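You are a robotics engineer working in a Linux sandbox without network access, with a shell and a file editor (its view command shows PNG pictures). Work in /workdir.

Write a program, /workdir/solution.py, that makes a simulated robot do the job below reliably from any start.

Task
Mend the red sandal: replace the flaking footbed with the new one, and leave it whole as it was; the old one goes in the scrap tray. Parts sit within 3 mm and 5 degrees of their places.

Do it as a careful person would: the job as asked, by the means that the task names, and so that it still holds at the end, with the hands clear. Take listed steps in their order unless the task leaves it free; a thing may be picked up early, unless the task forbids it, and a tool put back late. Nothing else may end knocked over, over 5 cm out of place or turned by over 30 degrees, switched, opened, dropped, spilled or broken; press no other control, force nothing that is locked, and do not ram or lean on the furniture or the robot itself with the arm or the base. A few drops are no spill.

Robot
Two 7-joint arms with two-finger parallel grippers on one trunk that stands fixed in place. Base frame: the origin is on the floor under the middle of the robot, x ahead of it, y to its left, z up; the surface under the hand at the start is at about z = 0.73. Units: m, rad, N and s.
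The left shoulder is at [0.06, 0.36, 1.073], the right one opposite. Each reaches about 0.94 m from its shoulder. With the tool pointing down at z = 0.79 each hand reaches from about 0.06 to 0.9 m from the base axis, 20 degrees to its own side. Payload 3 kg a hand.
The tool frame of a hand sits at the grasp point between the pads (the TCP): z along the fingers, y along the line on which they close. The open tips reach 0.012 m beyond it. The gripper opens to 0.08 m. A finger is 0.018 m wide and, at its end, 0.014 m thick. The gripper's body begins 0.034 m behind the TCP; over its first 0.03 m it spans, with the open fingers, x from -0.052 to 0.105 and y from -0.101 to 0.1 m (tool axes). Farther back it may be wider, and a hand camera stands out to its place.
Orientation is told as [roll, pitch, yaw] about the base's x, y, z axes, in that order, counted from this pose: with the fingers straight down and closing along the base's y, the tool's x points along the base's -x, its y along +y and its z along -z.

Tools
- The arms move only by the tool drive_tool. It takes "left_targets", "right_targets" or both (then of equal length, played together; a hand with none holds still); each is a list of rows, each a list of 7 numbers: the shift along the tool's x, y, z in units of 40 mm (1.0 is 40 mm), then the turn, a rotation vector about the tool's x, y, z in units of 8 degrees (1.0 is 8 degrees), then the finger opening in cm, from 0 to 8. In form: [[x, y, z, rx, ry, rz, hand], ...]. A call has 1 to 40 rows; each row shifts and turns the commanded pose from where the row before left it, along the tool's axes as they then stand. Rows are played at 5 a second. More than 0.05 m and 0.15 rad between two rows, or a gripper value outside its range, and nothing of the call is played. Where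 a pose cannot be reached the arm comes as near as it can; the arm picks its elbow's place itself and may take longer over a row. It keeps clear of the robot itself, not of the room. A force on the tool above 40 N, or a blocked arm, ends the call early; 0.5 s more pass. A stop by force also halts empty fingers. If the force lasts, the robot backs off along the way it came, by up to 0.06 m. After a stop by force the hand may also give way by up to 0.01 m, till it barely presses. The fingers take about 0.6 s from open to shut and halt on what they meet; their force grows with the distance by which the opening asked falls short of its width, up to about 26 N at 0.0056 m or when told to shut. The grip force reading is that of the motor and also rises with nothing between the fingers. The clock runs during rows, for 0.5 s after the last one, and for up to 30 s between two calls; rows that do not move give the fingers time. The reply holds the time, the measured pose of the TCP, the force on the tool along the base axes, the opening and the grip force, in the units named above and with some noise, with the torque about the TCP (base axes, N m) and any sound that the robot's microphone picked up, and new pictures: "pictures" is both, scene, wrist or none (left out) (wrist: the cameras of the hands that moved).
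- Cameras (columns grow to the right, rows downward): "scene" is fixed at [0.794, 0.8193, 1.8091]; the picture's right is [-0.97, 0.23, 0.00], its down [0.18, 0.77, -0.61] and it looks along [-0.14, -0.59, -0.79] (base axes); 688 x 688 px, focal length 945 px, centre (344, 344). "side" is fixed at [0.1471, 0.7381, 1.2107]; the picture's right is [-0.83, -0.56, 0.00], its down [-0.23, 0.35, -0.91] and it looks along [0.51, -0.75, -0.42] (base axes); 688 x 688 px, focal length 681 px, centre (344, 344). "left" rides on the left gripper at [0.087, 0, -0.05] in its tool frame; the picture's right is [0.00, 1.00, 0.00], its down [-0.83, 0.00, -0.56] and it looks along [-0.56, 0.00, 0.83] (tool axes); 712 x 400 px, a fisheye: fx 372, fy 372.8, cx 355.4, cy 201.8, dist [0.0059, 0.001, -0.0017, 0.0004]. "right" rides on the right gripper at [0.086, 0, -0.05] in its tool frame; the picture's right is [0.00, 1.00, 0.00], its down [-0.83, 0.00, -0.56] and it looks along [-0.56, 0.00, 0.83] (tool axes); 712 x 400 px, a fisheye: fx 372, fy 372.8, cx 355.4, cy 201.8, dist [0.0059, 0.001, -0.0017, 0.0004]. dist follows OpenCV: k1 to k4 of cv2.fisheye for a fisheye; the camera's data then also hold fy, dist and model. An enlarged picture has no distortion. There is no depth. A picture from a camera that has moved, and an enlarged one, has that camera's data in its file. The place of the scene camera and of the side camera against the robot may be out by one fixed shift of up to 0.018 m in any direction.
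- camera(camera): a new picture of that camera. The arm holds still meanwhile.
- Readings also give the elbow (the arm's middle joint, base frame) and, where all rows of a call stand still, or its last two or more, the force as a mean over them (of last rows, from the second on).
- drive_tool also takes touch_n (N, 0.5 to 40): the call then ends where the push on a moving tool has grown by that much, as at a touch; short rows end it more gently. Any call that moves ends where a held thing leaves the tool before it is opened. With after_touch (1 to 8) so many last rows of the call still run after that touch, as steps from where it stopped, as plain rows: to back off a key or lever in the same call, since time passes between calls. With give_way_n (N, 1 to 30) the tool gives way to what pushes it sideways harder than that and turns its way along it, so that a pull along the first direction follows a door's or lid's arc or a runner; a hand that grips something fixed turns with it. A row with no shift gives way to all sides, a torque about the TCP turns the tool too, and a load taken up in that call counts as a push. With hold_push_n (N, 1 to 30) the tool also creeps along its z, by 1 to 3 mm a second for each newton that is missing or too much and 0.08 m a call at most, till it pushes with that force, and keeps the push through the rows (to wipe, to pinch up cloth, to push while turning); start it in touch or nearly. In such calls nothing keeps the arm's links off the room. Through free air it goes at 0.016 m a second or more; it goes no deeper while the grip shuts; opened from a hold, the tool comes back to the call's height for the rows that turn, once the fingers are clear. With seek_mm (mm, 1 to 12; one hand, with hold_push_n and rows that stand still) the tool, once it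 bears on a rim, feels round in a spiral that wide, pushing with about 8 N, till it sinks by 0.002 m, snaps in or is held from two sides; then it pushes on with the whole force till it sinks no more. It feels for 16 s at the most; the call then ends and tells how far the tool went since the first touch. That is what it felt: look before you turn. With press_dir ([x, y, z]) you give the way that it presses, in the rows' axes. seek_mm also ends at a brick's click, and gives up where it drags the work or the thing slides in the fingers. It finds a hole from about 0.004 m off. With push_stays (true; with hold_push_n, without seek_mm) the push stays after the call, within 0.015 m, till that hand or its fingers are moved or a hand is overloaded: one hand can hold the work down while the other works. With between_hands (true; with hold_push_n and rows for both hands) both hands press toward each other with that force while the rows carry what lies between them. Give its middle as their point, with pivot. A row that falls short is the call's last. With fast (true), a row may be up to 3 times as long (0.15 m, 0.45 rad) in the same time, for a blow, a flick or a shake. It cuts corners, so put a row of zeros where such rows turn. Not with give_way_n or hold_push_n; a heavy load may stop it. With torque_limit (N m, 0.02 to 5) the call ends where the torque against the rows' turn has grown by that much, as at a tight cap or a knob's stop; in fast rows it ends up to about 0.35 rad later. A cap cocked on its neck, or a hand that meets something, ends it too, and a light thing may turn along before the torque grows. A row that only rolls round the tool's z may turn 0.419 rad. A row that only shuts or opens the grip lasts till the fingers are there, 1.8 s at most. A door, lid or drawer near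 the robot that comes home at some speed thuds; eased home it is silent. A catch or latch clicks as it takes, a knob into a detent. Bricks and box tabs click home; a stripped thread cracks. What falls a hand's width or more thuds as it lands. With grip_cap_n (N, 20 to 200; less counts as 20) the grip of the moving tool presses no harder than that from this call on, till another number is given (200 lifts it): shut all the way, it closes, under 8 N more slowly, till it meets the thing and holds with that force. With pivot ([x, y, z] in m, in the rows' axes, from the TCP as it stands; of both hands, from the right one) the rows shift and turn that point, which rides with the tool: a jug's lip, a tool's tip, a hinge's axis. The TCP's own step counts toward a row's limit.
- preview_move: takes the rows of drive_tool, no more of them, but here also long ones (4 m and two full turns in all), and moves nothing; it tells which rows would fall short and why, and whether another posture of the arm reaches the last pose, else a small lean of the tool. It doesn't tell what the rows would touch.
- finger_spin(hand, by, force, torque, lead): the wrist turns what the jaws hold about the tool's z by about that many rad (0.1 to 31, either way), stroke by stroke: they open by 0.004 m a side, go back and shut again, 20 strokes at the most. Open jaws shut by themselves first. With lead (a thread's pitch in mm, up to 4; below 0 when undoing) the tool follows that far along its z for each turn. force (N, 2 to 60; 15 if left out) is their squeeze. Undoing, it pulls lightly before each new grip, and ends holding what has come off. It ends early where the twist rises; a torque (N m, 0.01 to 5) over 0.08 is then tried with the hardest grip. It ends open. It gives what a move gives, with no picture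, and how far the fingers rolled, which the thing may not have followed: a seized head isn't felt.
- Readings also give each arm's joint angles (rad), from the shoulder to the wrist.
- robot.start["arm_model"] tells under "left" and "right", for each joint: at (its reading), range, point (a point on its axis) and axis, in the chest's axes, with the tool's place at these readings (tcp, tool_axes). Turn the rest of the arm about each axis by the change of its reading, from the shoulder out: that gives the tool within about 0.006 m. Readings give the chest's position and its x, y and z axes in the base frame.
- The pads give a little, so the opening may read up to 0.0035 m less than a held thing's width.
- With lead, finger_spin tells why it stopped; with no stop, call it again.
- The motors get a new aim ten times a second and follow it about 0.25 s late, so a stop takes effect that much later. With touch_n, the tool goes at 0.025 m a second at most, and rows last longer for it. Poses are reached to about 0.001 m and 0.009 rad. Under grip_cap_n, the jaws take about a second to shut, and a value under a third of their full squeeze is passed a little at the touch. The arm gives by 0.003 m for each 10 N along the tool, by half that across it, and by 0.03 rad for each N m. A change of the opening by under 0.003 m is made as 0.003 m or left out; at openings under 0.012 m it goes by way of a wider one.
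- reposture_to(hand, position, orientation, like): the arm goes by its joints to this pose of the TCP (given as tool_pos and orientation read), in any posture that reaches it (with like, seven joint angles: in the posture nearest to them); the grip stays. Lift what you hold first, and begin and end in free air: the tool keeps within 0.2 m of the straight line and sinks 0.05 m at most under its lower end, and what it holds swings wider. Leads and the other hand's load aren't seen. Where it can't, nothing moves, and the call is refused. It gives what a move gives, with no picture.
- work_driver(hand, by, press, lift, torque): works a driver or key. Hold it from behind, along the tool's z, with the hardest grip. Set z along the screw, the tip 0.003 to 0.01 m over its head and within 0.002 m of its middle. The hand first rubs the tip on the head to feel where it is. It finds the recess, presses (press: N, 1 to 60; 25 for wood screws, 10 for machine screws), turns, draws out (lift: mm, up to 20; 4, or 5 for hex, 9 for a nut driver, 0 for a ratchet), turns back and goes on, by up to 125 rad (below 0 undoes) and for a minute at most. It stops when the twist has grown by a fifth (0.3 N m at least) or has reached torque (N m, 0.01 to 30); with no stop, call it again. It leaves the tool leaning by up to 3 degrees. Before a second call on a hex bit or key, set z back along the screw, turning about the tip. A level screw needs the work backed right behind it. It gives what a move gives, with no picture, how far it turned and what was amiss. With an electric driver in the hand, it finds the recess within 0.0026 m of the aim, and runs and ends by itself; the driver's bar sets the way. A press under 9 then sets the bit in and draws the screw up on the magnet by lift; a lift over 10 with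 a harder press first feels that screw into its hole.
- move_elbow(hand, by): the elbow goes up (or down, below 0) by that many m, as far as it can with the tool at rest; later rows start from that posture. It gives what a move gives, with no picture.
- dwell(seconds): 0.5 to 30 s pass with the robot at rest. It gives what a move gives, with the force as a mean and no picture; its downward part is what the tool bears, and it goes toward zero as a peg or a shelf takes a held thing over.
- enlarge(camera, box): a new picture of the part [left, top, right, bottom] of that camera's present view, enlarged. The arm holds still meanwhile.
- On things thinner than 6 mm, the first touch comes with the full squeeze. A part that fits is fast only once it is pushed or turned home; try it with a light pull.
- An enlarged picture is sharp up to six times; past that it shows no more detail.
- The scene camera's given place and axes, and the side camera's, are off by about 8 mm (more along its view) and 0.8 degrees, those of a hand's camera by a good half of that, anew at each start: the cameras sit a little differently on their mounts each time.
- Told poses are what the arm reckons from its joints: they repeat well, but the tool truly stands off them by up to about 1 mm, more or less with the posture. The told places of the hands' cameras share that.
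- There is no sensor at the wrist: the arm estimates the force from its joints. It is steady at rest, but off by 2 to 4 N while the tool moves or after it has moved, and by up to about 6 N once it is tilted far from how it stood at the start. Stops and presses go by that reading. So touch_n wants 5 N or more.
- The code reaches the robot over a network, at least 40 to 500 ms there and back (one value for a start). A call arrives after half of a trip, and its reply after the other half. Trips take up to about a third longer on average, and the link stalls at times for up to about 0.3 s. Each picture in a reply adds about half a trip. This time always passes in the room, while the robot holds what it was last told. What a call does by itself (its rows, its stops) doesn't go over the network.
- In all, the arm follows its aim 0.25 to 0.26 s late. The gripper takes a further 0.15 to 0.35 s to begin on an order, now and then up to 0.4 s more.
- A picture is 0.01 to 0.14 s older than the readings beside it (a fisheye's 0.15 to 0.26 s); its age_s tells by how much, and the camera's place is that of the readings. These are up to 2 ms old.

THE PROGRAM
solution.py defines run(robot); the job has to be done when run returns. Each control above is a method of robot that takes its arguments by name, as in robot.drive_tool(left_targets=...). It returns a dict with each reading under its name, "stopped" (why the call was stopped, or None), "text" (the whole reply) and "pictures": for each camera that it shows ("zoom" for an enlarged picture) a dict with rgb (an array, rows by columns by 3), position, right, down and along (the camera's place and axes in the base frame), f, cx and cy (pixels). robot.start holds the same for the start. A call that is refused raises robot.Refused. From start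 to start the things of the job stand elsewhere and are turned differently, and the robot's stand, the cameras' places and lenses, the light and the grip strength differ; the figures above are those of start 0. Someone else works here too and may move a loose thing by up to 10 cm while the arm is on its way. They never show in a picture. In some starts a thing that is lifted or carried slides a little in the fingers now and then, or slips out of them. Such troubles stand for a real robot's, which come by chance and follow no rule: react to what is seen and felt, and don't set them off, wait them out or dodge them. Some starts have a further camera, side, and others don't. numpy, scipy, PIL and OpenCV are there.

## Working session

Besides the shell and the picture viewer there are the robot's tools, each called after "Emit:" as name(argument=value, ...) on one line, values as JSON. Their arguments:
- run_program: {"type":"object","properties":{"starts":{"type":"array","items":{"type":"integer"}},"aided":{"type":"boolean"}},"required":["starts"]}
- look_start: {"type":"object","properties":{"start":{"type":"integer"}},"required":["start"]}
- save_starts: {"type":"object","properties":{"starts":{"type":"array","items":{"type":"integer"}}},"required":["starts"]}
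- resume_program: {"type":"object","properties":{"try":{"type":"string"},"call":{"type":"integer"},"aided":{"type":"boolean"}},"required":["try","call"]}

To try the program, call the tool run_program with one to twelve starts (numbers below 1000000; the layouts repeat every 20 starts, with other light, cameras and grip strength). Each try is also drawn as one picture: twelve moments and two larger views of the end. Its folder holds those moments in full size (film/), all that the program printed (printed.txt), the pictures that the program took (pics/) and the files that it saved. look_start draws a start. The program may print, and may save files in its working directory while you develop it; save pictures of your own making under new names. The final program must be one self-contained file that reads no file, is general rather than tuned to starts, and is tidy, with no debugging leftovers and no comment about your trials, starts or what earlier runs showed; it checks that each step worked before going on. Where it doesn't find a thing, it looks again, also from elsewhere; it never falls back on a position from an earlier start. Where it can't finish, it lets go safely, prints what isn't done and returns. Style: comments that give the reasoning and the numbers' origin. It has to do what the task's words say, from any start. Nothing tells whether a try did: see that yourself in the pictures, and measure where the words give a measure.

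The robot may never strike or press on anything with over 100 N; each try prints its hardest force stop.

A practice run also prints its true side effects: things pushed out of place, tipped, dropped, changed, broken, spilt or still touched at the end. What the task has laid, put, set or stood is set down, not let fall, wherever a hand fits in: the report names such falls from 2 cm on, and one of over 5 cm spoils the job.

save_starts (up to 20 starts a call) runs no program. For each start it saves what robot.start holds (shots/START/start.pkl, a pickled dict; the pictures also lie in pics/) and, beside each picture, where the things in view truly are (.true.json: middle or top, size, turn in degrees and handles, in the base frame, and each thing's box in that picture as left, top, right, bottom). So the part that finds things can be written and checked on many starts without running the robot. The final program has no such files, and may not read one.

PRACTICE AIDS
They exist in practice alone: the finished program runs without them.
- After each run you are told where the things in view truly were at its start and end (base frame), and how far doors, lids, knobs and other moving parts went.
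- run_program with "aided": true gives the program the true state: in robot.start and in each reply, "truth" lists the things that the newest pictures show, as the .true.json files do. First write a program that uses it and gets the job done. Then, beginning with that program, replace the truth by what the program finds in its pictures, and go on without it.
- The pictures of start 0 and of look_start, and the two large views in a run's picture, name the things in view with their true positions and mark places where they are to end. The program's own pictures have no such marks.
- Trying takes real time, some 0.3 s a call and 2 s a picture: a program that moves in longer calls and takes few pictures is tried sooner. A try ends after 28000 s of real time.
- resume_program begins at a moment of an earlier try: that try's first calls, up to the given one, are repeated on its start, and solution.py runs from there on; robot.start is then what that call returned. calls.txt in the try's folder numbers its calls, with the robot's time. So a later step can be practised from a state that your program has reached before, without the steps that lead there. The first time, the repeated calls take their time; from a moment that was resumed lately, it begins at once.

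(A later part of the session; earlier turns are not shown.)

```bash
cd /workdir; for r in 014_start28 018_start33 025_start3; do echo $r; grep -A1 -B2 'leant' runs/$r/spy.txt | cut -c1-200 | head -5; done; for f in runs/0[23]*/spy.txt; do e=$(grep 'end real' $f | sed 's/.*elbows \[//; s/,.*//'); [ -n "$e" ] && echo "$e $(echo $f | cut -d/ -f2)"; done | sort -n | head -14 | tr '\n' ';'
```

```text
014_start28
[12 16s]   fit 8 detect new footbed sup 0.15 moved [11.4  0.8  2.7] [  0.   -0.2 -10.3] err [-20.6  -4.2   3.2] yaw 160/0 tilt 0/0
[12 16s]   fit 9 detect new footbed sup 0.32 moved [1.9 0.3 5.6] [0.2 0.2 3.6] err [-180.1 -229.7    6.1] yaw -46/0 tilt 0/0
[13 16s]     ['the right forearm leant on something, up to 16 N', 'stopped in row 13 (right hand): the arm was blocked (forearm on something outside); the commanded pose is now the measured one']
[13 36s]   !! get_bearings the right hand was stopped (stopped in row 13 (right hand): the arm was blocked (forearm on something outside); the commanded pose is now the measured one)
018_start33
[365 629s]     ELBOW [0.135, -0.4059, 1.388] [0.5707, -0.3397, 1.0094] 1.778
[366 633s]     reposture right 1.709 [0.1381, -0.457, 1.375] stopped (right hand): the arm was blocked (forearm on something outside); the commanded pose is now the measured one
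[368 635s]     ['the right forearm leant on something, up to 11 N']
[368 635s]     ELBOW [0.1381, -0.457, 1.375] [0.5705, -0.3399, 1.0129] 1.707
[369 638s]     reposture left 0.01 [0.2699, 0.2709, 1.3069] 
025_start3
[575 1163s]     reposture right 0.026 [-0.0081, -0.359, 1.393] 
[583 1169s]     ELBOW [-0.0151, -0.4008, 1.388] [0.3753, -0.3591, 0.9302] -0.244
[584 1173s]     ['the right forearm leant on something, up to 11 N', 'stopped in row 2 (right hand): the arm was blocked (forearm on something outside); the commanded pose is now the measured one']
[584 1173s]     ELBOW [-0.018, -0.404, 1.3869] [0.3765, -0.3593, 0.9307] -0.265
--
-0.4611 028_start12;-0.404 025_start3;-0.3919 020_start1;-0.3899 031_start3;-0.387 028_start3;-0.3792 032_start4;-0.3781 032_start12;-0.3759 025_start6;-0.3728 028_start7;-0.3671 025_start4;-0.367 024_start7;-0.366 031_start13;-0.3651 028_start2;-0.365 020_start10;
```

```bash
cd /workdir; ls; ls src dev; wc src/*; grep -n "def rest" -A45 src/f_job.py | head -90
```

```text
dev
pics
runs
shots
solution.py
src
start0
dev:
L.py
T.py
arm.py
base.py
build.sh
cal0.py
cal0L.npy
cases.py
cr.py
e1.py
e2.py
e3.py
e4.py
e5.py
e6.py
e7.py
e8.py
ed.py
fault.py
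fb_outline.npy
geo.py
lg.sh
lib.py
maps.py
meas1.py
mkfault.py
mock.py
mock2.py
models0.py
mont.py
nfpose.npy
pp.py
probe_pop.py
probe_unwind.py
sf.py
show.py
spy.py
stat0.py
stat1.py
t_find.py
vm.py
x1.py
x2.py

src:
a_geom.py
b_parts.py
c_view.py
d_hand.py
e_scene.py
f_job.py
  231  1175  9275 src/a_geom.py
  116   865  6330 src/b_parts.py
  324  2280 17782 src/c_view.py
  284  1748 13954 src/d_hand.py
  164  1178  9176 src/e_scene.py
  661  4608 36046 src/f_job.py
 1780 11854 92563 total
64:    def rest(self, hand):
65-        """Take an idle hand straight ahead of its shoulder, so high that the other's wrist fits under it."""
66-        home = shift(0.57, hand.side * 0.34, TABLE_HEIGHT + 0.43) @ pointing(hand.easy_yaw)
67-        if distance(hand.pose, home) > 0.02:
68-            self.travel(hand, home)
69-            hand.swing_elbow()
70-
71-    # ----- seeing
72-
73-    def look(self, hand, thing=None):
74-        """Views from where the hand is, with a closer one of a thing that is small."""
75-        if hand.load:
76-            self.scene.put(hand.load, hand.pose @ hand.hold)
77-        return hand.look(thing.mesh, thing.pose) if thing else hand.look()
78-
79-    def survey(self):
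80-        """Pictures of the whole table from 0.42 m. The hands stay above 1.03 m, over the
81-        leaflet, and apart. The fingers hide other spots each time, and others at each attempt."""
82-        views = []
83-        for hand in self.hands:
84-            yaw = -hand.side * (self.attempt % 3) * 20 * DEG
85-            for x, y, elevation in ((0.82, 0.18, 70), (0.62, 0.32, 85), (0.40, 0.24, 85)) if not hand.load else ():
86-                self.travel(hand, aimed([x, hand.side * y, TABLE_HEIGHT], yaw, elevation * DEG, 0.42))
87-                views += hand.look()
88-        return views
89-
90-    def look_around(self, hand, thing):
91-        """Views of a thing from 0.28 m and from three sides, as far as the hand gets there."""
92-        views = []
93-        for yaw in np.array([45, -45, -135]) + (self.attempt % 3 and self.random.uniform(-30, 30)):
94-            pose = aimed(thing.centre, hand.side * yaw * DEG, 70 * DEG, 0.28)
95-            if self.is_clear(pose, self.scene.cloud(), hand.opening, 0.02) and self.can_work(hand, [pose]):
96-                with suppress(Setback):
97-                    self.travel(hand, pose)
98-                    hand.swing_elbow()
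99-                    views += self.look(hand, thing)
100-        return views
101-
102-    def detect(self, thing, views, rests, heights, reach=np.inf):
103-        """Search pictures for a thing in one of the resting poses, at any yaw, at about one of the
104-        heights over the table and within reach of where it was. Returns the best pose and its support."""
105-        scene, mesh = self.scene, thing.mesh
106-        loose = self.home is not None and thing in scene.parts
107-        others = scene.shapes(thing) if loose else []
108-        twins = [part.centre for part in scene.parts if loose and part is not thing]
109-        pitch = np.clip(mesh.radius / 8, 4 * MM, 15 * MM)
```

```bash
cd /workdir; sed -n 1,345p src/f_job.py
```

```text
# ---------------------------------------------------------------------------------------------
# The job
# ---------------------------------------------------------------------------------------------

# From 70 mm back along the fingers, a gripping place lies in the middle of the hand's picture.
BACK = shift(z=-70 * MM)
# A mesh at its true pose has about half of its outline on edges, a misplaced one under a third.
SEEN, SURE = 0.3, 0.38
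# Spreads, shifts then turns. A thing that lies flat is sought this far around where it was:
FLAT = np.array([3 * MM, 3 * MM, 0.7 * MM, 0.15 * DEG, 0.15 * DEG, 2 * DEG])
# In the tool frame, a part sits about as it was gripped, or it has slid between the pads
# and turned about the line that joins them; in the other ways they keep it.
FIRM = np.array([1 * MM, 0.7 * MM, 0.1 * MM, 0.7 * DEG, 1 * DEG, 1 * DEG])
SLID = np.array([3 * MM, 0.7 * MM, 4 * MM, 0.7 * DEG, 4 * DEG, 1 * DEG])
# Points across the top of the tray, which keep a leaning hand's camera from dipping into it.
TRAY_LID = level(np.mgrid[-0.15:0.151:0.015, -0.09:0.091:0.015].reshape(2, -1).T, 0.035)
NOTHING = np.zeros((0, 3))
# Leaning further than this, a part lies on its side or is upside down.
TOPPLED = 50 * DEG
ATTEMPTS = 6


class Job:
    def __init__(self, robot):
        readings = dict(robot.start)
        self.hands = self.left, self.right = Hand(robot, readings, 'left'), Hand(robot, readings, 'right')
        self.scene = Scene()
        self.setbacks = Setback, robot.Refused
        self.random = np.random.default_rng(0)
        # How often the present step has failed, and where the sandal stood at first.
        self.attempt, self.home = 0, None

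    def other(self, hand):
        return self.right if hand is self.left else self.left

    # ----- getting about

    def is_clear(self, pose, cloud, opening, margin=1.5 * MM):
        """Whether a hand at a pose keeps off the table and off the points of a cloud."""
        boxes = hand_boxes(opening)
        return apply(pose, corners(boxes))[:, 2].min() > self.scene.height and clearance(boxes, pose, cloud) > margin

    def travel(self, hand, goal, land=True):
        """Go up, across and, to land, down to a pose. The way is no higher than it takes to
        pass everything: what slips out of the fingers then has the least way to fall."""
        cloud = np.vstack([self.scene.cloud(hand.load), self.other(hand).shell])
        boxes = hand_boxes(max(hand.opening, hand.gap))
        if hand.load:
            held = apply(hand.hold, hand.load.mesh.vertices)
            boxes = np.concatenate([boxes, [[held.min(0), held.max(0)]]])
        start, margin = hand.pose, (7 if hand.load else 15) * MM
        for height in min(start[2, 3], goal[2, 3]) + 0.004 * np.arange(36) ** 1.3:
            A, B = (raised(T, max(height - T[2, 3], 0)) for T in (start, goal))
            if all(clearance(boxes, T, cloud) > margin for T in [A] + hand.path(A, B, 15 * MM)):
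                return hand.move(A, B, goal if land else B)
        raise Setback(f'the {hand.name} hand finds no clear way')

    def can_work(self, hand, poses):
        """Send the other hand to rest, and tell whether this one then gets through the poses."""
        other = self.other(hand)
        self.rest(other)
        return all(self.is_clear(T, other.shell, 80 * MM, 30 * MM) for T in poses) and hand.can_reach(poses)

    def rest(self, hand):
        """Take an idle hand straight ahead of its shoulder, so high that the other's wrist fits under it."""
        home = shift(0.57, hand.side * 0.34, TABLE_HEIGHT + 0.43) @ pointing(hand.easy_yaw)
        if distance(hand.pose, home) > 0.02:
            self.travel(hand, home)
            hand.swing_elbow()

    # ----- seeing

    def look(self, hand, thing=None):
        """Views from where the hand is, with a closer one of a thing that is small."""
        if hand.load:
            self.scene.put(hand.load, hand.pose @ hand.hold)
        return hand.look(thing.mesh, thing.pose) if thing else hand.look()

    def survey(self):
        """Pictures of the whole table from 0.42 m. The hands stay above 1.03 m, over the
        leaflet, and apart. The fingers hide other spots each time, and others at each attempt."""
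        views = []
        for hand in self.hands:
            yaw = -hand.side * (self.attempt % 3) * 20 * DEG
            for x, y, elevation in ((0.82, 0.18, 70), (0.62, 0.32, 85), (0.40, 0.24, 85)) if not hand.load else ():
                self.travel(hand, aimed([x, hand.side * y, TABLE_HEIGHT], yaw, elevation * DEG, 0.42))
                views += hand.look()
        return views

    def look_around(self, hand, thing):
        """Views of a thing from 0.28 m and from three sides, as far as the hand gets there."""
        views = []
        for yaw in np.array([45, -45, -135]) + (self.attempt % 3 and self.random.uniform(-30, 30)):
            pose = aimed(thing.centre, hand.side * yaw * DEG, 70 * DEG, 0.28)
            if self.is_clear(pose, self.scene.cloud(), hand.opening, 0.02) and self.can_work(hand, [pose]):
                with suppress(Setback):
                    self.travel(hand, pose)
                    hand.swing_elbow()
                    views += self.look(hand, thing)
        return views

    def detect(self, thing, views, rests, heights, reach=np.inf):
        """Search pictures for a thing in one of the resting poses, at any yaw, at about one of the
        heights over the table and within reach of where it was. Returns the best pose and its support."""
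        scene, mesh = self.scene, thing.mesh
        loose = self.home is not None and thing in scene.parts
        others = scene.shapes(thing) if loose else []
        twins = [part.centre for part in scene.parts if loose and part is not thing]
        pitch = np.clip(mesh.radius / 8, 4 * MM, 15 * MM)
        stride = max(10 * DEG, pitch / mesh.radius)
        grid = np.mgrid[0.2:1.0:pitch, -0.7:0.7:pitch].reshape(2, -1).T
        if reach < np.inf:
            grid = grid[np.linalg.norm(grid - thing.centre[:2], axis=1) < reach + pitch]
        if thing in scene.caps:
            grid = grid[cKDTree(np.array(twins)[:, :2]).query(grid)[0] > 10 * MM]
        guesses = [(0.0, thing.pose), (0.0, scene.sandal.pose @ thing.seat)] if loose else []
        for height in heights:
            places = level(grid, scene.height + height)
            if thing.round:
                # It makes much the same spot however it lies, which spares the search elsewhere.
                spots = [pose[:3, 3] for _, pose in candidates(mesh, views, np.eye(4), np.zeros(1), places, 4)]
                places = places[cKDTree(spots).query(places)[0] < 12 * MM]
            for rest in rests:
                yaws = np.arange(0, 2 * np.pi / (thing.symmetry if abs(rest[2, 2]) > 0.99 else 1), stride)
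                guesses += candidates(mesh, views, rest, yaws, places, 3 if len(rests) < 5 else 1)
        spreads = [np.array([pitch / 2, pitch / 2, 3 * MM, 0.1 * DEG, 0.1 * DEG, 0.4 * stride]),
                   np.array([pitch / 2, pitch / 2, 6 * MM, 6 * DEG, 6 * DEG, 0.4 * stride])][:1 + loose]
        fits = [(thing.pose, 0.0, -np.inf)]
        for score, guess in guesses:
            pose, support = fit_tightest(mesh, guess, views, spreads, shift(*apply(guess, mesh.centre)), others)
            # A footbed also fits the other one and the sole, a cap any of its three twins.
            if not loose or (roofed(apply(pose, mesh.skin[:100]), others).mean() < 0.5
                             and np.linalg.norm(twins - apply(pose, mesh.centre), axis=1).min() > 8 * MM):
                fits.append((pose, support, score))
        pose, support, _ = max(fits, key=lambda f: f[1] + 0.2 * f[2] / len(views))
        if thing.pose is not None and lean(pose) < 45 * DEG:
            # Of the turns that look alike, it keeps the one nearest to what it had.
            pose = min((pose @ turn(z=2 * np.pi * k / thing.symmetry) for k in range(thing.symmetry)),
                       key=lambda T: abs(wrap(heading(T) - heading(thing.pose))))
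        return pose, support

    def track(self, thing, views):
        """Correct a thing's pose by new views; a seated part goes with the whole sandal. The
        tray shows hardly more than its rim, which does not tell its height."""
        scene = self.scene
        thing = scene.sandal if thing in scene.seated else thing
        pose, spread = thing.pose, FLAT * [1, 1, 1, 1, 1, not thing.round]
        if thing is scene.tray:
            pose, spread = shift(*pose[:2, 3], scene.height) @ turn(z=heading(pose)), FLAT * [1, 1, 0, 0, 0, 1]
        pose, support = fit(thing.mesh, pose, views, spread, others=scene.shapes(thing))
        thing.lost = support < SEEN
        if thing.lost:
            raise Setback(f'{thing.name} is not where it was')
        scene.put(thing, pose)

    def get_bearings(self, sandal):
        """Find the things, learn how the cameras sit, and map the table."""
        scene = self.scene
        views = self.survey()
        for hand in self.hands:
            own = [view for view in views if view.camera is hand.camera]
            hand.camera.learn_tint(own)
            calibrate(own)
        for thing, height in ((sandal, 0), (scene.tray, 0), (scene.new, 16 * MM)):
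            pose, support = self.detect(thing, views, [np.eye(4)], [height])
            if support < SEEN:
                raise Setback(f'{thing.name} is not to be seen')
            scene.put(thing, pose)
        scene.map_table(views)
        # Seen from opposite sides, an error in a camera's axes cannot pass for a shift.
        close = [view for hand in self.hands for view in self.look_around(hand, sandal)]
        if len(close) < 4:
            raise Setback('the sandal cannot be seen from enough sides')
        pose = calibrate(close, sandal.mesh, sandal.pose)
        if any(fit(sandal.mesh, pose, [view], FLAT / 5)[1] < SEEN for view in close):
            raise Setback('the pictures do not agree on the sandal')
        scene.height = pose[2, 3]
        scene.put(sandal, shift(*pose[:3, 3]) @ turn(z=heading(pose)))
        self.track(scene.tray, views)
        self.track(scene.new, views)
        self.home, scene.stand = sandal.pose, scene.new.pose

    # ----- gripping

    def choose(self, part, targets, grips, hands=None, avoid=NOTHING):
        """The first target, with the best hand and grip, for which the hand fits and reaches
        at both ends. At the target it also keeps off the points to avoid. Best is an early grip
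        with 5 mm of room, a wrist far from its stops, and the hand on whose side the work is.
        If a step keeps failing, chance varies the choice."""
        cloud = self.scene.cloud(part)
        usable = [(0.1 * rank + (not self.is_clear(part.pose @ grip, cloud, part.opening, 5 * MM))
                   + (self.attempt > 1) * self.random.random(), grip)
                  for rank, grip in enumerate(grips) if self.is_clear(part.pose @ grip, cloud, part.opening)]
        cloud, previews = np.vstack([cloud, avoid]), 0
        for target in islice(targets, 400 if usable else 0):
            def cost(option):
                hand, rank, grip = option
                middle = (part.pose[1, 3] + target[1, 3]) / 2 - self.scene.sandal.pose[1, 3]
                twist = max(abs(hand.angles(T @ grip)[2] - hand.easy_yaw) for T in (part.pose, target))
                return rank + 2 * max(twist - 100 * DEG, 0) + 20 * max(-hand.side * middle, 0)

            fitting = [(rank, grip) for rank, grip in usable if self.is_clear(target @ grip, cloud, part.opening)]
            for hand, _, grip in sorted(((hand, *option) for hand in hands or self.hands for option in fitting), key=cost):
                if self.can_work(hand, [part.pose @ grip @ BACK, part.pose @ grip, target @ grip, target @ grip @ BACK]):
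                    return hand, grip, target
                previews += 1
            if previews > 60:
                break
        raise Cramped(f'no grip on {part.name} serves')

    def take_hold(self, hand, part, grip):
        """Look at a part from above its grip, go down on it and shut the fingers. Where the
        other hand is to come close, the elbow goes out to make room for its forearm."""
        hand.opening = part.opening
        self.travel(hand, part.pose @ grip @ BACK)
        hand.swing_elbow(0.5 if self.scene.is_fast(part) else 0)
        self.track(part, self.look(hand, None if part in self.scene.seated else part))
        pose = part.pose @ grip
        hand.move(pose @ shift(z=-55 * MM))
        if hand.creep(pose):
            raise Setback(f'something is in the way at {part.name}')
        hand.settle(pose, 0.8 * MM)
        hand.set_fingers(0)
        if abs(hand.gap - part.width) > 4 * MM:
            raise Setback(f'the fingers missed {part.name}')
        hand.load, hand.hold = part, inv(hand.pose) @ part.pose

    def hold_down(self, holder, cap):
        """Bear on the toe strap with shut fingertips, leaning away from the hand at the cap.
        The nearer to the cap, the less the sandal levers; this leaves 12 mm between the hands."""
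        x, y = (0, -6) if cap.seat[0, 3] > 0 else (-7, 8)
        tilt = (35 + 6 * (self.attempt % 2)) * DEG
        spot = (self.scene.toe.pose @ shift(x * MM, -holder.side * y * MM, 41 * MM)
                @ pointing(-holder.side * 90 * DEG, tilt) @ shift(-9 * MM, 0, -FINGERTIP))
        holder.opening = 0
        self.travel(holder, spot @ BACK)
        holder.move(spot @ shift(z=-15 * MM))
        holder.move(raised(spot, 2 * MM), stride=4 * MM)
        if holder.press(9, 12 * MM) < 6:
            raise Setback('the sandal cannot be held down')

    def pop_off(self, hand, holder):
        """Pull a cap in steps of 0.6 mm (2 N) till it pops, or by 6 mm if it is loose already.
        The sandal levers the pull threefold onto the holder, which so feels a cap that sticks."""
        low, idle, hand.sounds = hand.pose, holder.bearing, ''
        for _ in range(10):
            if hand.drive([raised(hand.pose, 0.6 * MM)]) or 'pop' in hand.sounds:
                break
        if holder.bearing > idle + 10 and 'pop' not in hand.sounds:
            hand.creep(low)
            raise Setback(f'{hand.load.name} did not pop off')

    def pick(self, part, targets, grips=None, avoid=NOTHING):
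        """Grip a part and draw it straight up, 2 mm past the posts' tips; returns the hand and
        the target that it can bring the part to. A cap holds on with about 6 N, more than the
        sandal weighs, so the other hand holds the sandal down meanwhile."""
        scene, fast, hands = self.scene, self.scene.is_fast(part), None
        if fast:
            part.pose = scene.sandal.pose @ part.seat
            grips, hands = part.grips[:1], [self.left if part.seat[1, 3] > 0 else self.right]
        hand, grip, target = self.choose(part, targets, grips or part.grips, hands, avoid)
        self.take_hold(hand, part, grip)
        holder, low = self.other(hand), hand.pose
        if fast:
            self.hold_down(holder, part)
            self.pop_off(hand, holder)
        if hand.drive(hand.path(hand.pose, raised(low, 17 * MM), 2 * MM)):
            raise Setback(f'{part.name} did not come up')
        scene.set_seated(part, False)
        if fast:
            holder.move(raised(holder.pose, 6 * MM), stride=2 * MM)
            holder.move(holder.pose @ BACK)
            self.rest(holder)
        if abs(hand.gap - part.width) > 5 * MM:
            raise Setback(f'{part.name} slipped in the fingers')
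        return hand, target

    def see_hold(self, hand, views):
        """Measure how the part sits in the fingers; returns whether it is seen there. The foam
        pad is squashed to their opening, which reads 1.4 mm less than the width they hold."""
        scene, part, tool = self.scene, hand.load, views[0].tool
        squash = np.diag([1, (hand.gap + 1.4 * MM) / (36 * MM) if part is scene.pad else 1, 1, 1])
        for spreads in ((FIRM, SLID), (SLID, SLID * [3, 1, 2, 1, 4, 1])):
            pose, support = fit_tightest(part.mesh, tool @ squash @ hand.hold, views, spreads, tool @ squash,
                                         scene.shapes(part, scene.sandal))
            if support > SEEN:
                hand.hold = inv(tool @ squash) @ pose
                part.pose = tool @ hand.hold
                return True
        return False

    def let_go(self, hand):
        """Open, back off along the fingers and look at the part from there."""
        part = hand.load
        self.scene.put(part, hand.pose @ hand.hold)
        hand.load = None
        hand.set_fingers(part.opening)
        hand.move(hand.pose @ BACK, stride=15 * MM)
        return self.look(hand, part)

    # ----- moving parts

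    def hover(self, hand, base, place):
        """Bring the held part over a place on the sandal or the tray, 7 mm higher than posts
        and rim, and measure both. The new footbed will hide the sole, so it stops short first."""
        part = hand.load

        def over():
            return raised(base.pose @ place, 41 * MM - place[2, 3]) @ inv(hand.hold)

        if part is self.scene.new:
            self.travel(hand, shift(y=hand.side * 0.11) @ over(), land=False)
            views = self.look(hand)
            self.see_hold(hand, views)
            self.track(base, views)
        self.travel(hand, over())
        views = self.look(hand, part)
        if not self.see_hold(hand, views):
            raise Setback(f'{part.name} is not to be seen in the fingers')
        if part is not self.scene.new:
            self.track(base, views)
        # Fingertips that come 2 mm too deep at the very end only stop the hand that much early.
        if not self.is_clear(raised(base.pose @ place @ inv(hand.hold), 2 * MM), self.scene.cloud(part), part.opening, 0):
            raise Setback(f'{part.name} has slid too far in the fingers')
        hand.move(over())
        hand.settle(over(), 0.35 * MM)

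    def free_places(self, part, roomy=False):
        """Poses on bare table with 35 mm of room around the part, the nearest first. Or the roomiest,
        others each time and facing along x, the way in which a hand is freest to lean."""
        scene = self.scene
        room = scene.room(part)
        pitch = 0.045 if roomy else 0.015
        places = level(np.mgrid[0.28:0.8:pitch, -0.6:0.6:pitch].reshape(2, -1).T, scene.height)
        places = places[room(places) > 35 * MM]
        cost = np.linalg.norm(places - part.pose[:3, 3], axis=1)
        if roomy:
            cost += 0.2 * self.random.random(len(places)) - 10 * room(places)
        strap = part in (scene.toe, scene.ankle)
        if strap:
            # It is too tall to pass a footbed over, so it keeps off the lane between tray and new footbed.
            lane = np.linspace(scene.sandal.pose[:3, 3], [scene.tray.pose[:3, 3], scene.new.pose[:3, 3]], 30)
            cost += 4 * np.maximum(0.18 - cKDTree(lane.reshape(-1, 3)).query(places)[0], 0)
        if strap or roomy:
            # A hand that has no choice of yaw needs its whole span between the part and the leaflet.
```

```bash
cd /workdir; sed -n 346,661p src/f_job.py
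```

```text
            cost += 4 * np.maximum(0.21 - cKDTree(scene.fixtures).query(places)[0], 0)
        quarters = np.array([0, 90, -90, 180]) * DEG
        yaws = quarters[[0, 3, 1, 2]] if roomy else heading(part.pose) + quarters[:4 if part.round else 1]
        outline = part.mesh.cloud[::len(part.mesh.cloud) // 100 + 1]
        poses = (shift(*place) @ turn(z=yaw) for place in places[np.argsort(cost)] for yaw in yaws)
        return (T for T in poses if room(apply(T, outline)).min() > 35 * MM)

    def tray_places(self, part):
        """Poses along the middle of the tray, the lesser turn first. The fingertips reach 6.5 mm
        below a footbed, so it is let go 9 mm over the tray's floor, which is 4 mm thick."""
        return sorted((self.scene.tray.pose @ shift(z=13 * MM) @ turn(z=yaw) for yaw in (0, np.pi)),
                      key=lambda T: angle(T, part.pose))

    def put_down(self, hand, target):
        """Lower the held part to 1 mm over a pose, or till it or the hand is about to touch."""
        part = hand.load

        def release():
            pose = raised(target, MM) @ inv(hand.hold)
            lowest = apply(pose, corners(hand_boxes(part.opening)))[:, 2].min()
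            return raised(pose, max(self.scene.height + MM - lowest, 0))

        self.travel(hand, raised(release(), 10 * MM))
        self.see_hold(hand, self.look(hand, part))
        hand.creep(release())
        views = self.let_go(hand)
        part.pose = target
        return views

    def set_aside(self, part):
        """Take a part off the sandal and stand it on the table."""
        hand, target = self.pick(part, self.free_places(part), avoid=apply(self.scene.tray.pose, TRAY_LID))
        self.track(part, self.put_down(hand, target))

    def scrap(self, part):
        """Lay the old footbed in the tray."""
        tray = self.scene.tray
        if self.scene.is_scrapped():
            return
        hand, target = self.pick(part, self.tray_places(part))
        place = inv(tray.pose) @ target
        self.hover(hand, tray, place)
        views = self.put_down(hand, tray.pose @ place)
        part.pose = tray.pose @ raised(place, -9 * MM)
        self.track(part, views)
        self.track(tray, views)
        if not self.scene.is_scrapped():
            raise Setback(f'{part.name} does not lie in the tray')

    def thread(self, hand, goal):
        """Lower the held part over its posts. One that stops 3 mm short has caught on a tip; then
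        it feels around, by the 1.3 mm that a tip is tapered, unless the fingers have lost it."""
        hand.creep(goal)
        for offset in circle(0, 0, 1.3 * MM, 4):
            if (hand.pose - goal)[2, 3] > 3 * MM and hand.gap > hand.load.width / 2:
                aim = shift(*offset) @ goal
                hand.move(raised(aim, (hand.pose - goal)[2, 3] + 4 * MM), stride=2 * MM)
                hand.creep(aim)
        if distance(hand.pose, goal) > 4 * MM:
            raise Setback(f'{hand.load.name} does not go down on its seat')

    def put_on(self, part):
        """Lower a part onto its posts, or the pad into its hole. A cap is pressed the last
        2.5 mm, till it clicks; that takes 6 to 10 N."""
        scene, sandal = self.scene, self.scene.sandal
        if part in scene.seated:
            return
        turns = sorted(wrap(np.arange(part.symmetry) * 2 * np.pi / part.symmetry), key=abs) if part.round else [0]
        hand, target = self.pick(part, [sandal.pose @ part.seat @ turn(z=a) for a in turns])
        place = inv(sandal.pose) @ target
        self.hover(hand, sandal, place)
        hand.sounds = ''
        self.thread(hand, raised(sandal.pose @ place @ inv(hand.hold), 2.5 * MM * (part in scene.caps)))
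        if part in scene.caps:
            force = hand.press(20, 12 * MM, until='snap')
            # The arm has given by 0.3 mm for each newton, and would jump when the fingers open.
            hand.move(raised(hand.pose, max(force, 0) * 0.3 * MM))
            if 'snap' not in hand.sounds:
                raise Setback(f'{part.name} did not click')
        views = self.let_go(hand)
        scene.set_seated(part, True)
        self.track(part, views)
        spread = np.array([1 * MM, 1 * MM, 1.5 * MM, 1.5 * DEG, 1.5 * DEG, 1 * DEG * (not part.round)])
        part.pose, support = fit(part.mesh, part.pose, views, spread, others=scene.shapes(part))
        good = support > SEEN and scene.sits_right(part)
        scene.put(sandal, sandal.pose)
        if not good:
            raise Setback(f'{part.name} does not seem to sit right')

    # ----- sliding the sandal

    def rooms(self, stations):
        """The room around the sandal at stations (x, y, yaw)."""
        sandal = self.scene.sandal
        outline = sandal.mesh.cloud[::25, :2] @ [1, 1j]
        points = outline * np.exp(1j * stations[..., 2:]) + stations[..., :1] + 1j * stations[..., 1:2]
        return self.scene.room(sandal)(np.stack([points.real, points.imag], -1)).min(-1)

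    def route(self, goal, swing):
        """Poses of the sandal on a way with one bend that keeps clear of everything, while it
        turns by an angle. The way is the best of 150 drawn by chance."""
        pose = self.scene.sandal.pose
        start, end = station(pose), np.r_[goal[:2, 3], heading(pose) + swing]
        bends = start + self.random.random((150, 3)) * (end - start) + self.random.normal(size=(150, 3)) * [0.04, 0.04, 0.1]
        ways = np.concatenate([np.linspace(start, bends, 15), np.linspace(bends, end, 15)]).swapaxes(0, 1)
        rooms = self.rooms(ways)
        lengths = np.linalg.norm(np.diff(ways, axis=1) * [1, 1, 0.1], axis=2).sum(1)
        best = np.argmin(50 * (np.maximum(0.03 - rooms, 0) ** 2).sum(1) + 0.2 * lengths)
        if rooms[best].min() < min(8 * MM, rooms[best, [0, -1]].min() - MM):
            raise Setback('there is no clear way for the sandal')
        return [shift(x, y, pose[2, 3]) @ turn(z=yaw) for x, y, yaw in ways[best]]

    def slide(self, sandal, goal):
        """Guide the sandal over the table without lifting it. It turns the way round that suits
        the wrist, and in two grips if the turn is too long for one."""
        swing, targets = wrap(heading(goal) - heading(sandal.pose)), [goal]
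        if abs(swing) > 90 * DEG:
            targets.append(next(T for T in self.route(goal, swing) if angle(T, sandal.pose) > abs(swing) / 2))
        hand, grip, target = self.choose(sandal, targets, sandal.grips)
        self.take_hold(hand, sandal, grip)
        swing = hand.angles(target @ inv(hand.hold))[2] - hand.angles(hand.pose)[2]
        stages = [hand.pose] + [T @ inv(hand.hold) for T in self.route(target, swing)]
        hand.follow([T for A, B in zip(stages, stages[1:]) for T in hand.path(A, B, 12 * MM)])
        self.track(sandal, self.let_go(hand))
        if target is not goal:
            self.slide(sandal, goal)

    def turn_to_work(self, sandal, shunned=None):
        """Toe away from the robot and near its middle, so that each hand has a side to itself. With
        its middle 0.24 m from a shunned part, the straps leave room for a hand there at any yaw."""
        stations = np.vstack([station(sandal.pose), level(np.mgrid[0.44:0.7:0.01, -0.12:0.125:0.01].reshape(2, -1).T, 0)])
        rooms = self.rooms(stations)
        merit = np.minimum(rooms, 0.06) - 0.2 * np.hypot(stations[:, 0] - 0.5, stations[:, 1])
        if shunned:
            merit += 0.5 * (rooms > 20 * MM) * np.linalg.norm(stations[:, :2] - shunned.centre[:2], axis=1).clip(0, 0.24)
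        merit[0] += 0.02 if abs(stations[0, 2]) < 10 * DEG else -1
        if merit.argmax():
            self.slide(sandal, shift(*stations[merit.argmax(), :2], self.scene.height))

    def put_back(self, sandal):
        """Back to where it stood, unless someone has moved something there meanwhile."""
        if self.rooms(station(self.home)) > 3 * MM:
            self.slide(sandal, self.home)

    # ----- setbacks

    def back_off(self, hand):
        """Free a hand of all but a part that it carries. A part that is down on its seat stays
        there, since a cap that has clicked unheard would take the sandal along."""
        scene, part = self.scene, hand.load
        if part:
            # Fingers that have just lost their part need another moment to shut.
            hand.set_fingers(0)
            scene.put(part, hand.pose @ hand.hold)
            if hand.gap > 1.5 * MM and part is not scene.sandal and scene.misfit(part)[0] > 5 * MM:
                scene.set_seated(part, False)
                return hand.unwind()
        hand.load = None
        if hand.opening == 0 and hand.gap > 1.5 * MM:
            hand.set_fingers(min(hand.gap + 16 * MM, 80 * MM))
        if hand.pose[2, 3] < scene.height + 0.12:
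            hand.drive(hand.path(hand.pose, hand.pose @ BACK, 15 * MM))
        hand.unwind()

    def unload(self, hand):
        """Put a carried part down: a footbed on its stand or in the tray, others on the table,
        upright if the hand can get them so and else as they are held."""
        scene, part = self.scene, hand.load
        cloud = scene.cloud(part)
        berths = [scene.stand] if part is scene.new else self.tray_places(part) if part is scene.old else []
        places = list(islice(self.free_places(part), 60))
        for target in berths + places + [T @ part.mesh.toppled(tipping(part.pose)) for T in places]:
            pose = raised(target, 10 * MM) @ inv(hand.hold)
            if self.is_clear(pose, cloud, part.opening) and self.can_work(hand, [pose]):
                return self.put_down(hand, target)
        raise Setback(f'there is nowhere to put {part.name}')

    def find(self, thing):
        """Look for a thing within 0.16 m of where it was, since it may have been moved by 0.1 m
        or have fallen; failing that, for one that leans on something, and then all over the
        table. Then look at it closely. A part may lie on the table, the stand or the sole."""
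        scene, mesh, loose = self.scene, thing.mesh, thing in self.scene.parts
        heights = (1 * MM, 22 * MM) if loose else (0,)

        def looks():
            views = []
            for hand in sorted(self.hands, key=lambda hand: -hand.side * thing.centre[1]):
                if len(views) < 2 and not hand.load:
                    views += self.look_around(hand, thing)
            return views if len(views) > 1 else views + self.survey()

        before, clicked = thing.pose, thing in scene.seated
        if loose:
            scene.set_seated(thing, False)
        views = looks()
        found = [self.detect(thing, views, thing.rests, heights, 0.16)]
        if loose and found[0][1] < SURE:
            slants = [mesh.toppled(25 * DEG, yaw) for yaw in np.arange(1 if thing.round else 6) * 60 * DEG]
            found.append(self.detect(thing, views, slants, (1 * MM, 14 * MM), 0.16))
        if found[-1][1] < SURE:
            found.append(self.detect(thing, views + self.survey(), thing.rests, heights))
        scene.put(thing, max(found, key=lambda f: f[1])[0])
        views = looks()
        pose, support = self.detect(thing, views, thing.rests, heights, 10 * MM)
        if support < SEEN:
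            scene.put(thing, before)
            raise Setback(f'{thing.name} is not to be found')
        if thing.round and abs(pose[2, 2]) > 0.9:
            # Upside down it has the same outline; only the rim of its hole or peg tells.
            flipped = pose @ shift(*mesh.centre) @ turn(y=np.pi) @ shift(*-mesh.centre)
            enlarged = [view for view in views if view.lens.get('model') != 'fisheye']
            pose = max((pose, flipped), key=lambda T: explained(mesh, T, enlarged, scene.shapes(thing)))
        scene.put(thing, scene.grounded(mesh, pose) if loose else pose)
        if not loose:
            self.track(thing, views)
        elif scene.misfit(thing)[0] < 10 * MM:
            self.track(scene.sandal, views)
            scene.set_seated(thing, scene.sits_right(thing) and (clicked or thing not in scene.caps))

    def regrip(self, part):
        """Take a part to a roomy place, and on the way turn a toppled one back about the line between
        the pads; returns whether a hand could. At the table the hand can lean 25 degrees towards its
        camera and 45 away from it, and a part on its side rights itself from there. One that is
        upside down would roll back, so the hand leans 62 degrees and lets go up to 19 mm higher."""
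        pose = part.pose
        fall = tipping(pose) if lean(pose) > TOPPLED else 0.0
        spins = np.arange(0, 360, 30) * DEG if part.round and abs(pose[2, 2]) > 0.9 else [0.0]
        righting = (87, (25,), 19 * MM) if abs(fall) > 150 * DEG else (70, (25, -45), 12 * MM)
        for swing, tilts, lift in [righting] * bool(fall) + [(0, (0, 20, -20, -40), 12 * MM)]:
            ways = [shift(*part.mesh.centre) @ turn(y=-fall) @ grip for grip in grips((0, 0, 0), (0, 180), tilts, (0.5,))]
            tipped = part.mesh.toppled(fall - np.clip(fall, -swing * DEG, swing * DEG))
            for spin in spins:
                part.pose = pose @ turn(z=spin)
                with suppress(Cramped):
                    targets = (raised(place, lift) @ tipped for place in islice(self.free_places(part, True), 60))
                    hand, target = self.pick(part, targets, ways if fall or part.round else None)
                    self.put_down(hand, raised(target, -lift))
                    self.find(part)
                    return True
        part.pose = pose
        return False

    def make_way(self, part):
        """Get a part out into the open, sliding the sandal off first if no hand fits beside it.
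        Then the sandal goes to the best place there now is. A bare sole offers no grip and stays."""
        sandal = self.scene.sandal
        if part is not sandal and part not in self.scene.seated and not self.regrip(part):
            self.turn_to_work(sandal, part)
            self.regrip(part)
        with suppress(Cramped):
            self.turn_to_work(sandal)

    def recover(self, thing, cramped):
        """Get both hands free, learn again where the sandal and a thing are, and see to it that
        the thing stands upright where a hand can get at it."""
        scene = self.scene
        for hand in self.hands:
            self.back_off(hand)
        if self.home is None:
            return
        scene.sandal.lost |= thing is scene.sandal or thing in scene.seated
        for base in (scene.sandal, scene.tray):
            if base.lost:
                self.find(base)
        for hand in self.hands:
            if hand.load:
                self.unload(hand)
        if thing is not scene.sandal:
            self.find(thing)
        # Upside down, a part takes two turns; it may have to be brought into the open first.
        for count in range(6):
            if lean(thing.pose) > TOPPLED or (cramped and count == 0):
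                self.make_way(thing)
        if lean(thing.pose) > TOPPLED:
            raise Setback(f'{thing.name} cannot be stood up')

    # ----- the whole

    def insist(self, action, thing):
        """Do a step, and after a setback recover and repeat it. Returns whether it got done."""
        cramped = False
        for attempt in range(ATTEMPTS):
            self.attempt = attempt
            try:
                if attempt:
                    self.recover(thing, cramped)
                action(thing)
                return True
            except self.setbacks as setback:
                cramped = isinstance(setback, Cramped)
                print(f'Setback: {setback}.')
        return False

    def clear_hands(self):
        """Put down what is held and take both hands away, as far as that can be done."""
        for move in (self.back_off, lambda hand: hand.load and self.unload(hand), self.rest):
            for hand in self.hands:
                with suppress(*self.setbacks):
                    move(hand)

    def mend(self):
        """The caps hold the straps, and the pad's peg goes through the footbed into the sole."""
        scene = self.scene
        steps = ([('find', self.get_bearings, scene.sandal), ('turn', self.turn_to_work, scene.sandal)]
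                 + [('take off', self.set_aside, part) for part in scene.caps + [scene.ankle, scene.toe, scene.pad]]
                 + [('throw out', self.scrap, scene.old)]
                 + [('put on', self.put_on, part) for part in [scene.new, scene.pad, scene.toe, scene.ankle] + scene.caps[::-1]]
                 + [('put back', self.put_back, scene.sandal)])
        while steps and self.insist(*steps[0][1:]):
            steps.pop(0)
        self.clear_hands()
        print('Not done: ' + ', '.join(f'{verb} {thing.name}' for verb, _, thing in steps) if steps else 'Done.')


def run(robot):
    Job(robot).mend()
```

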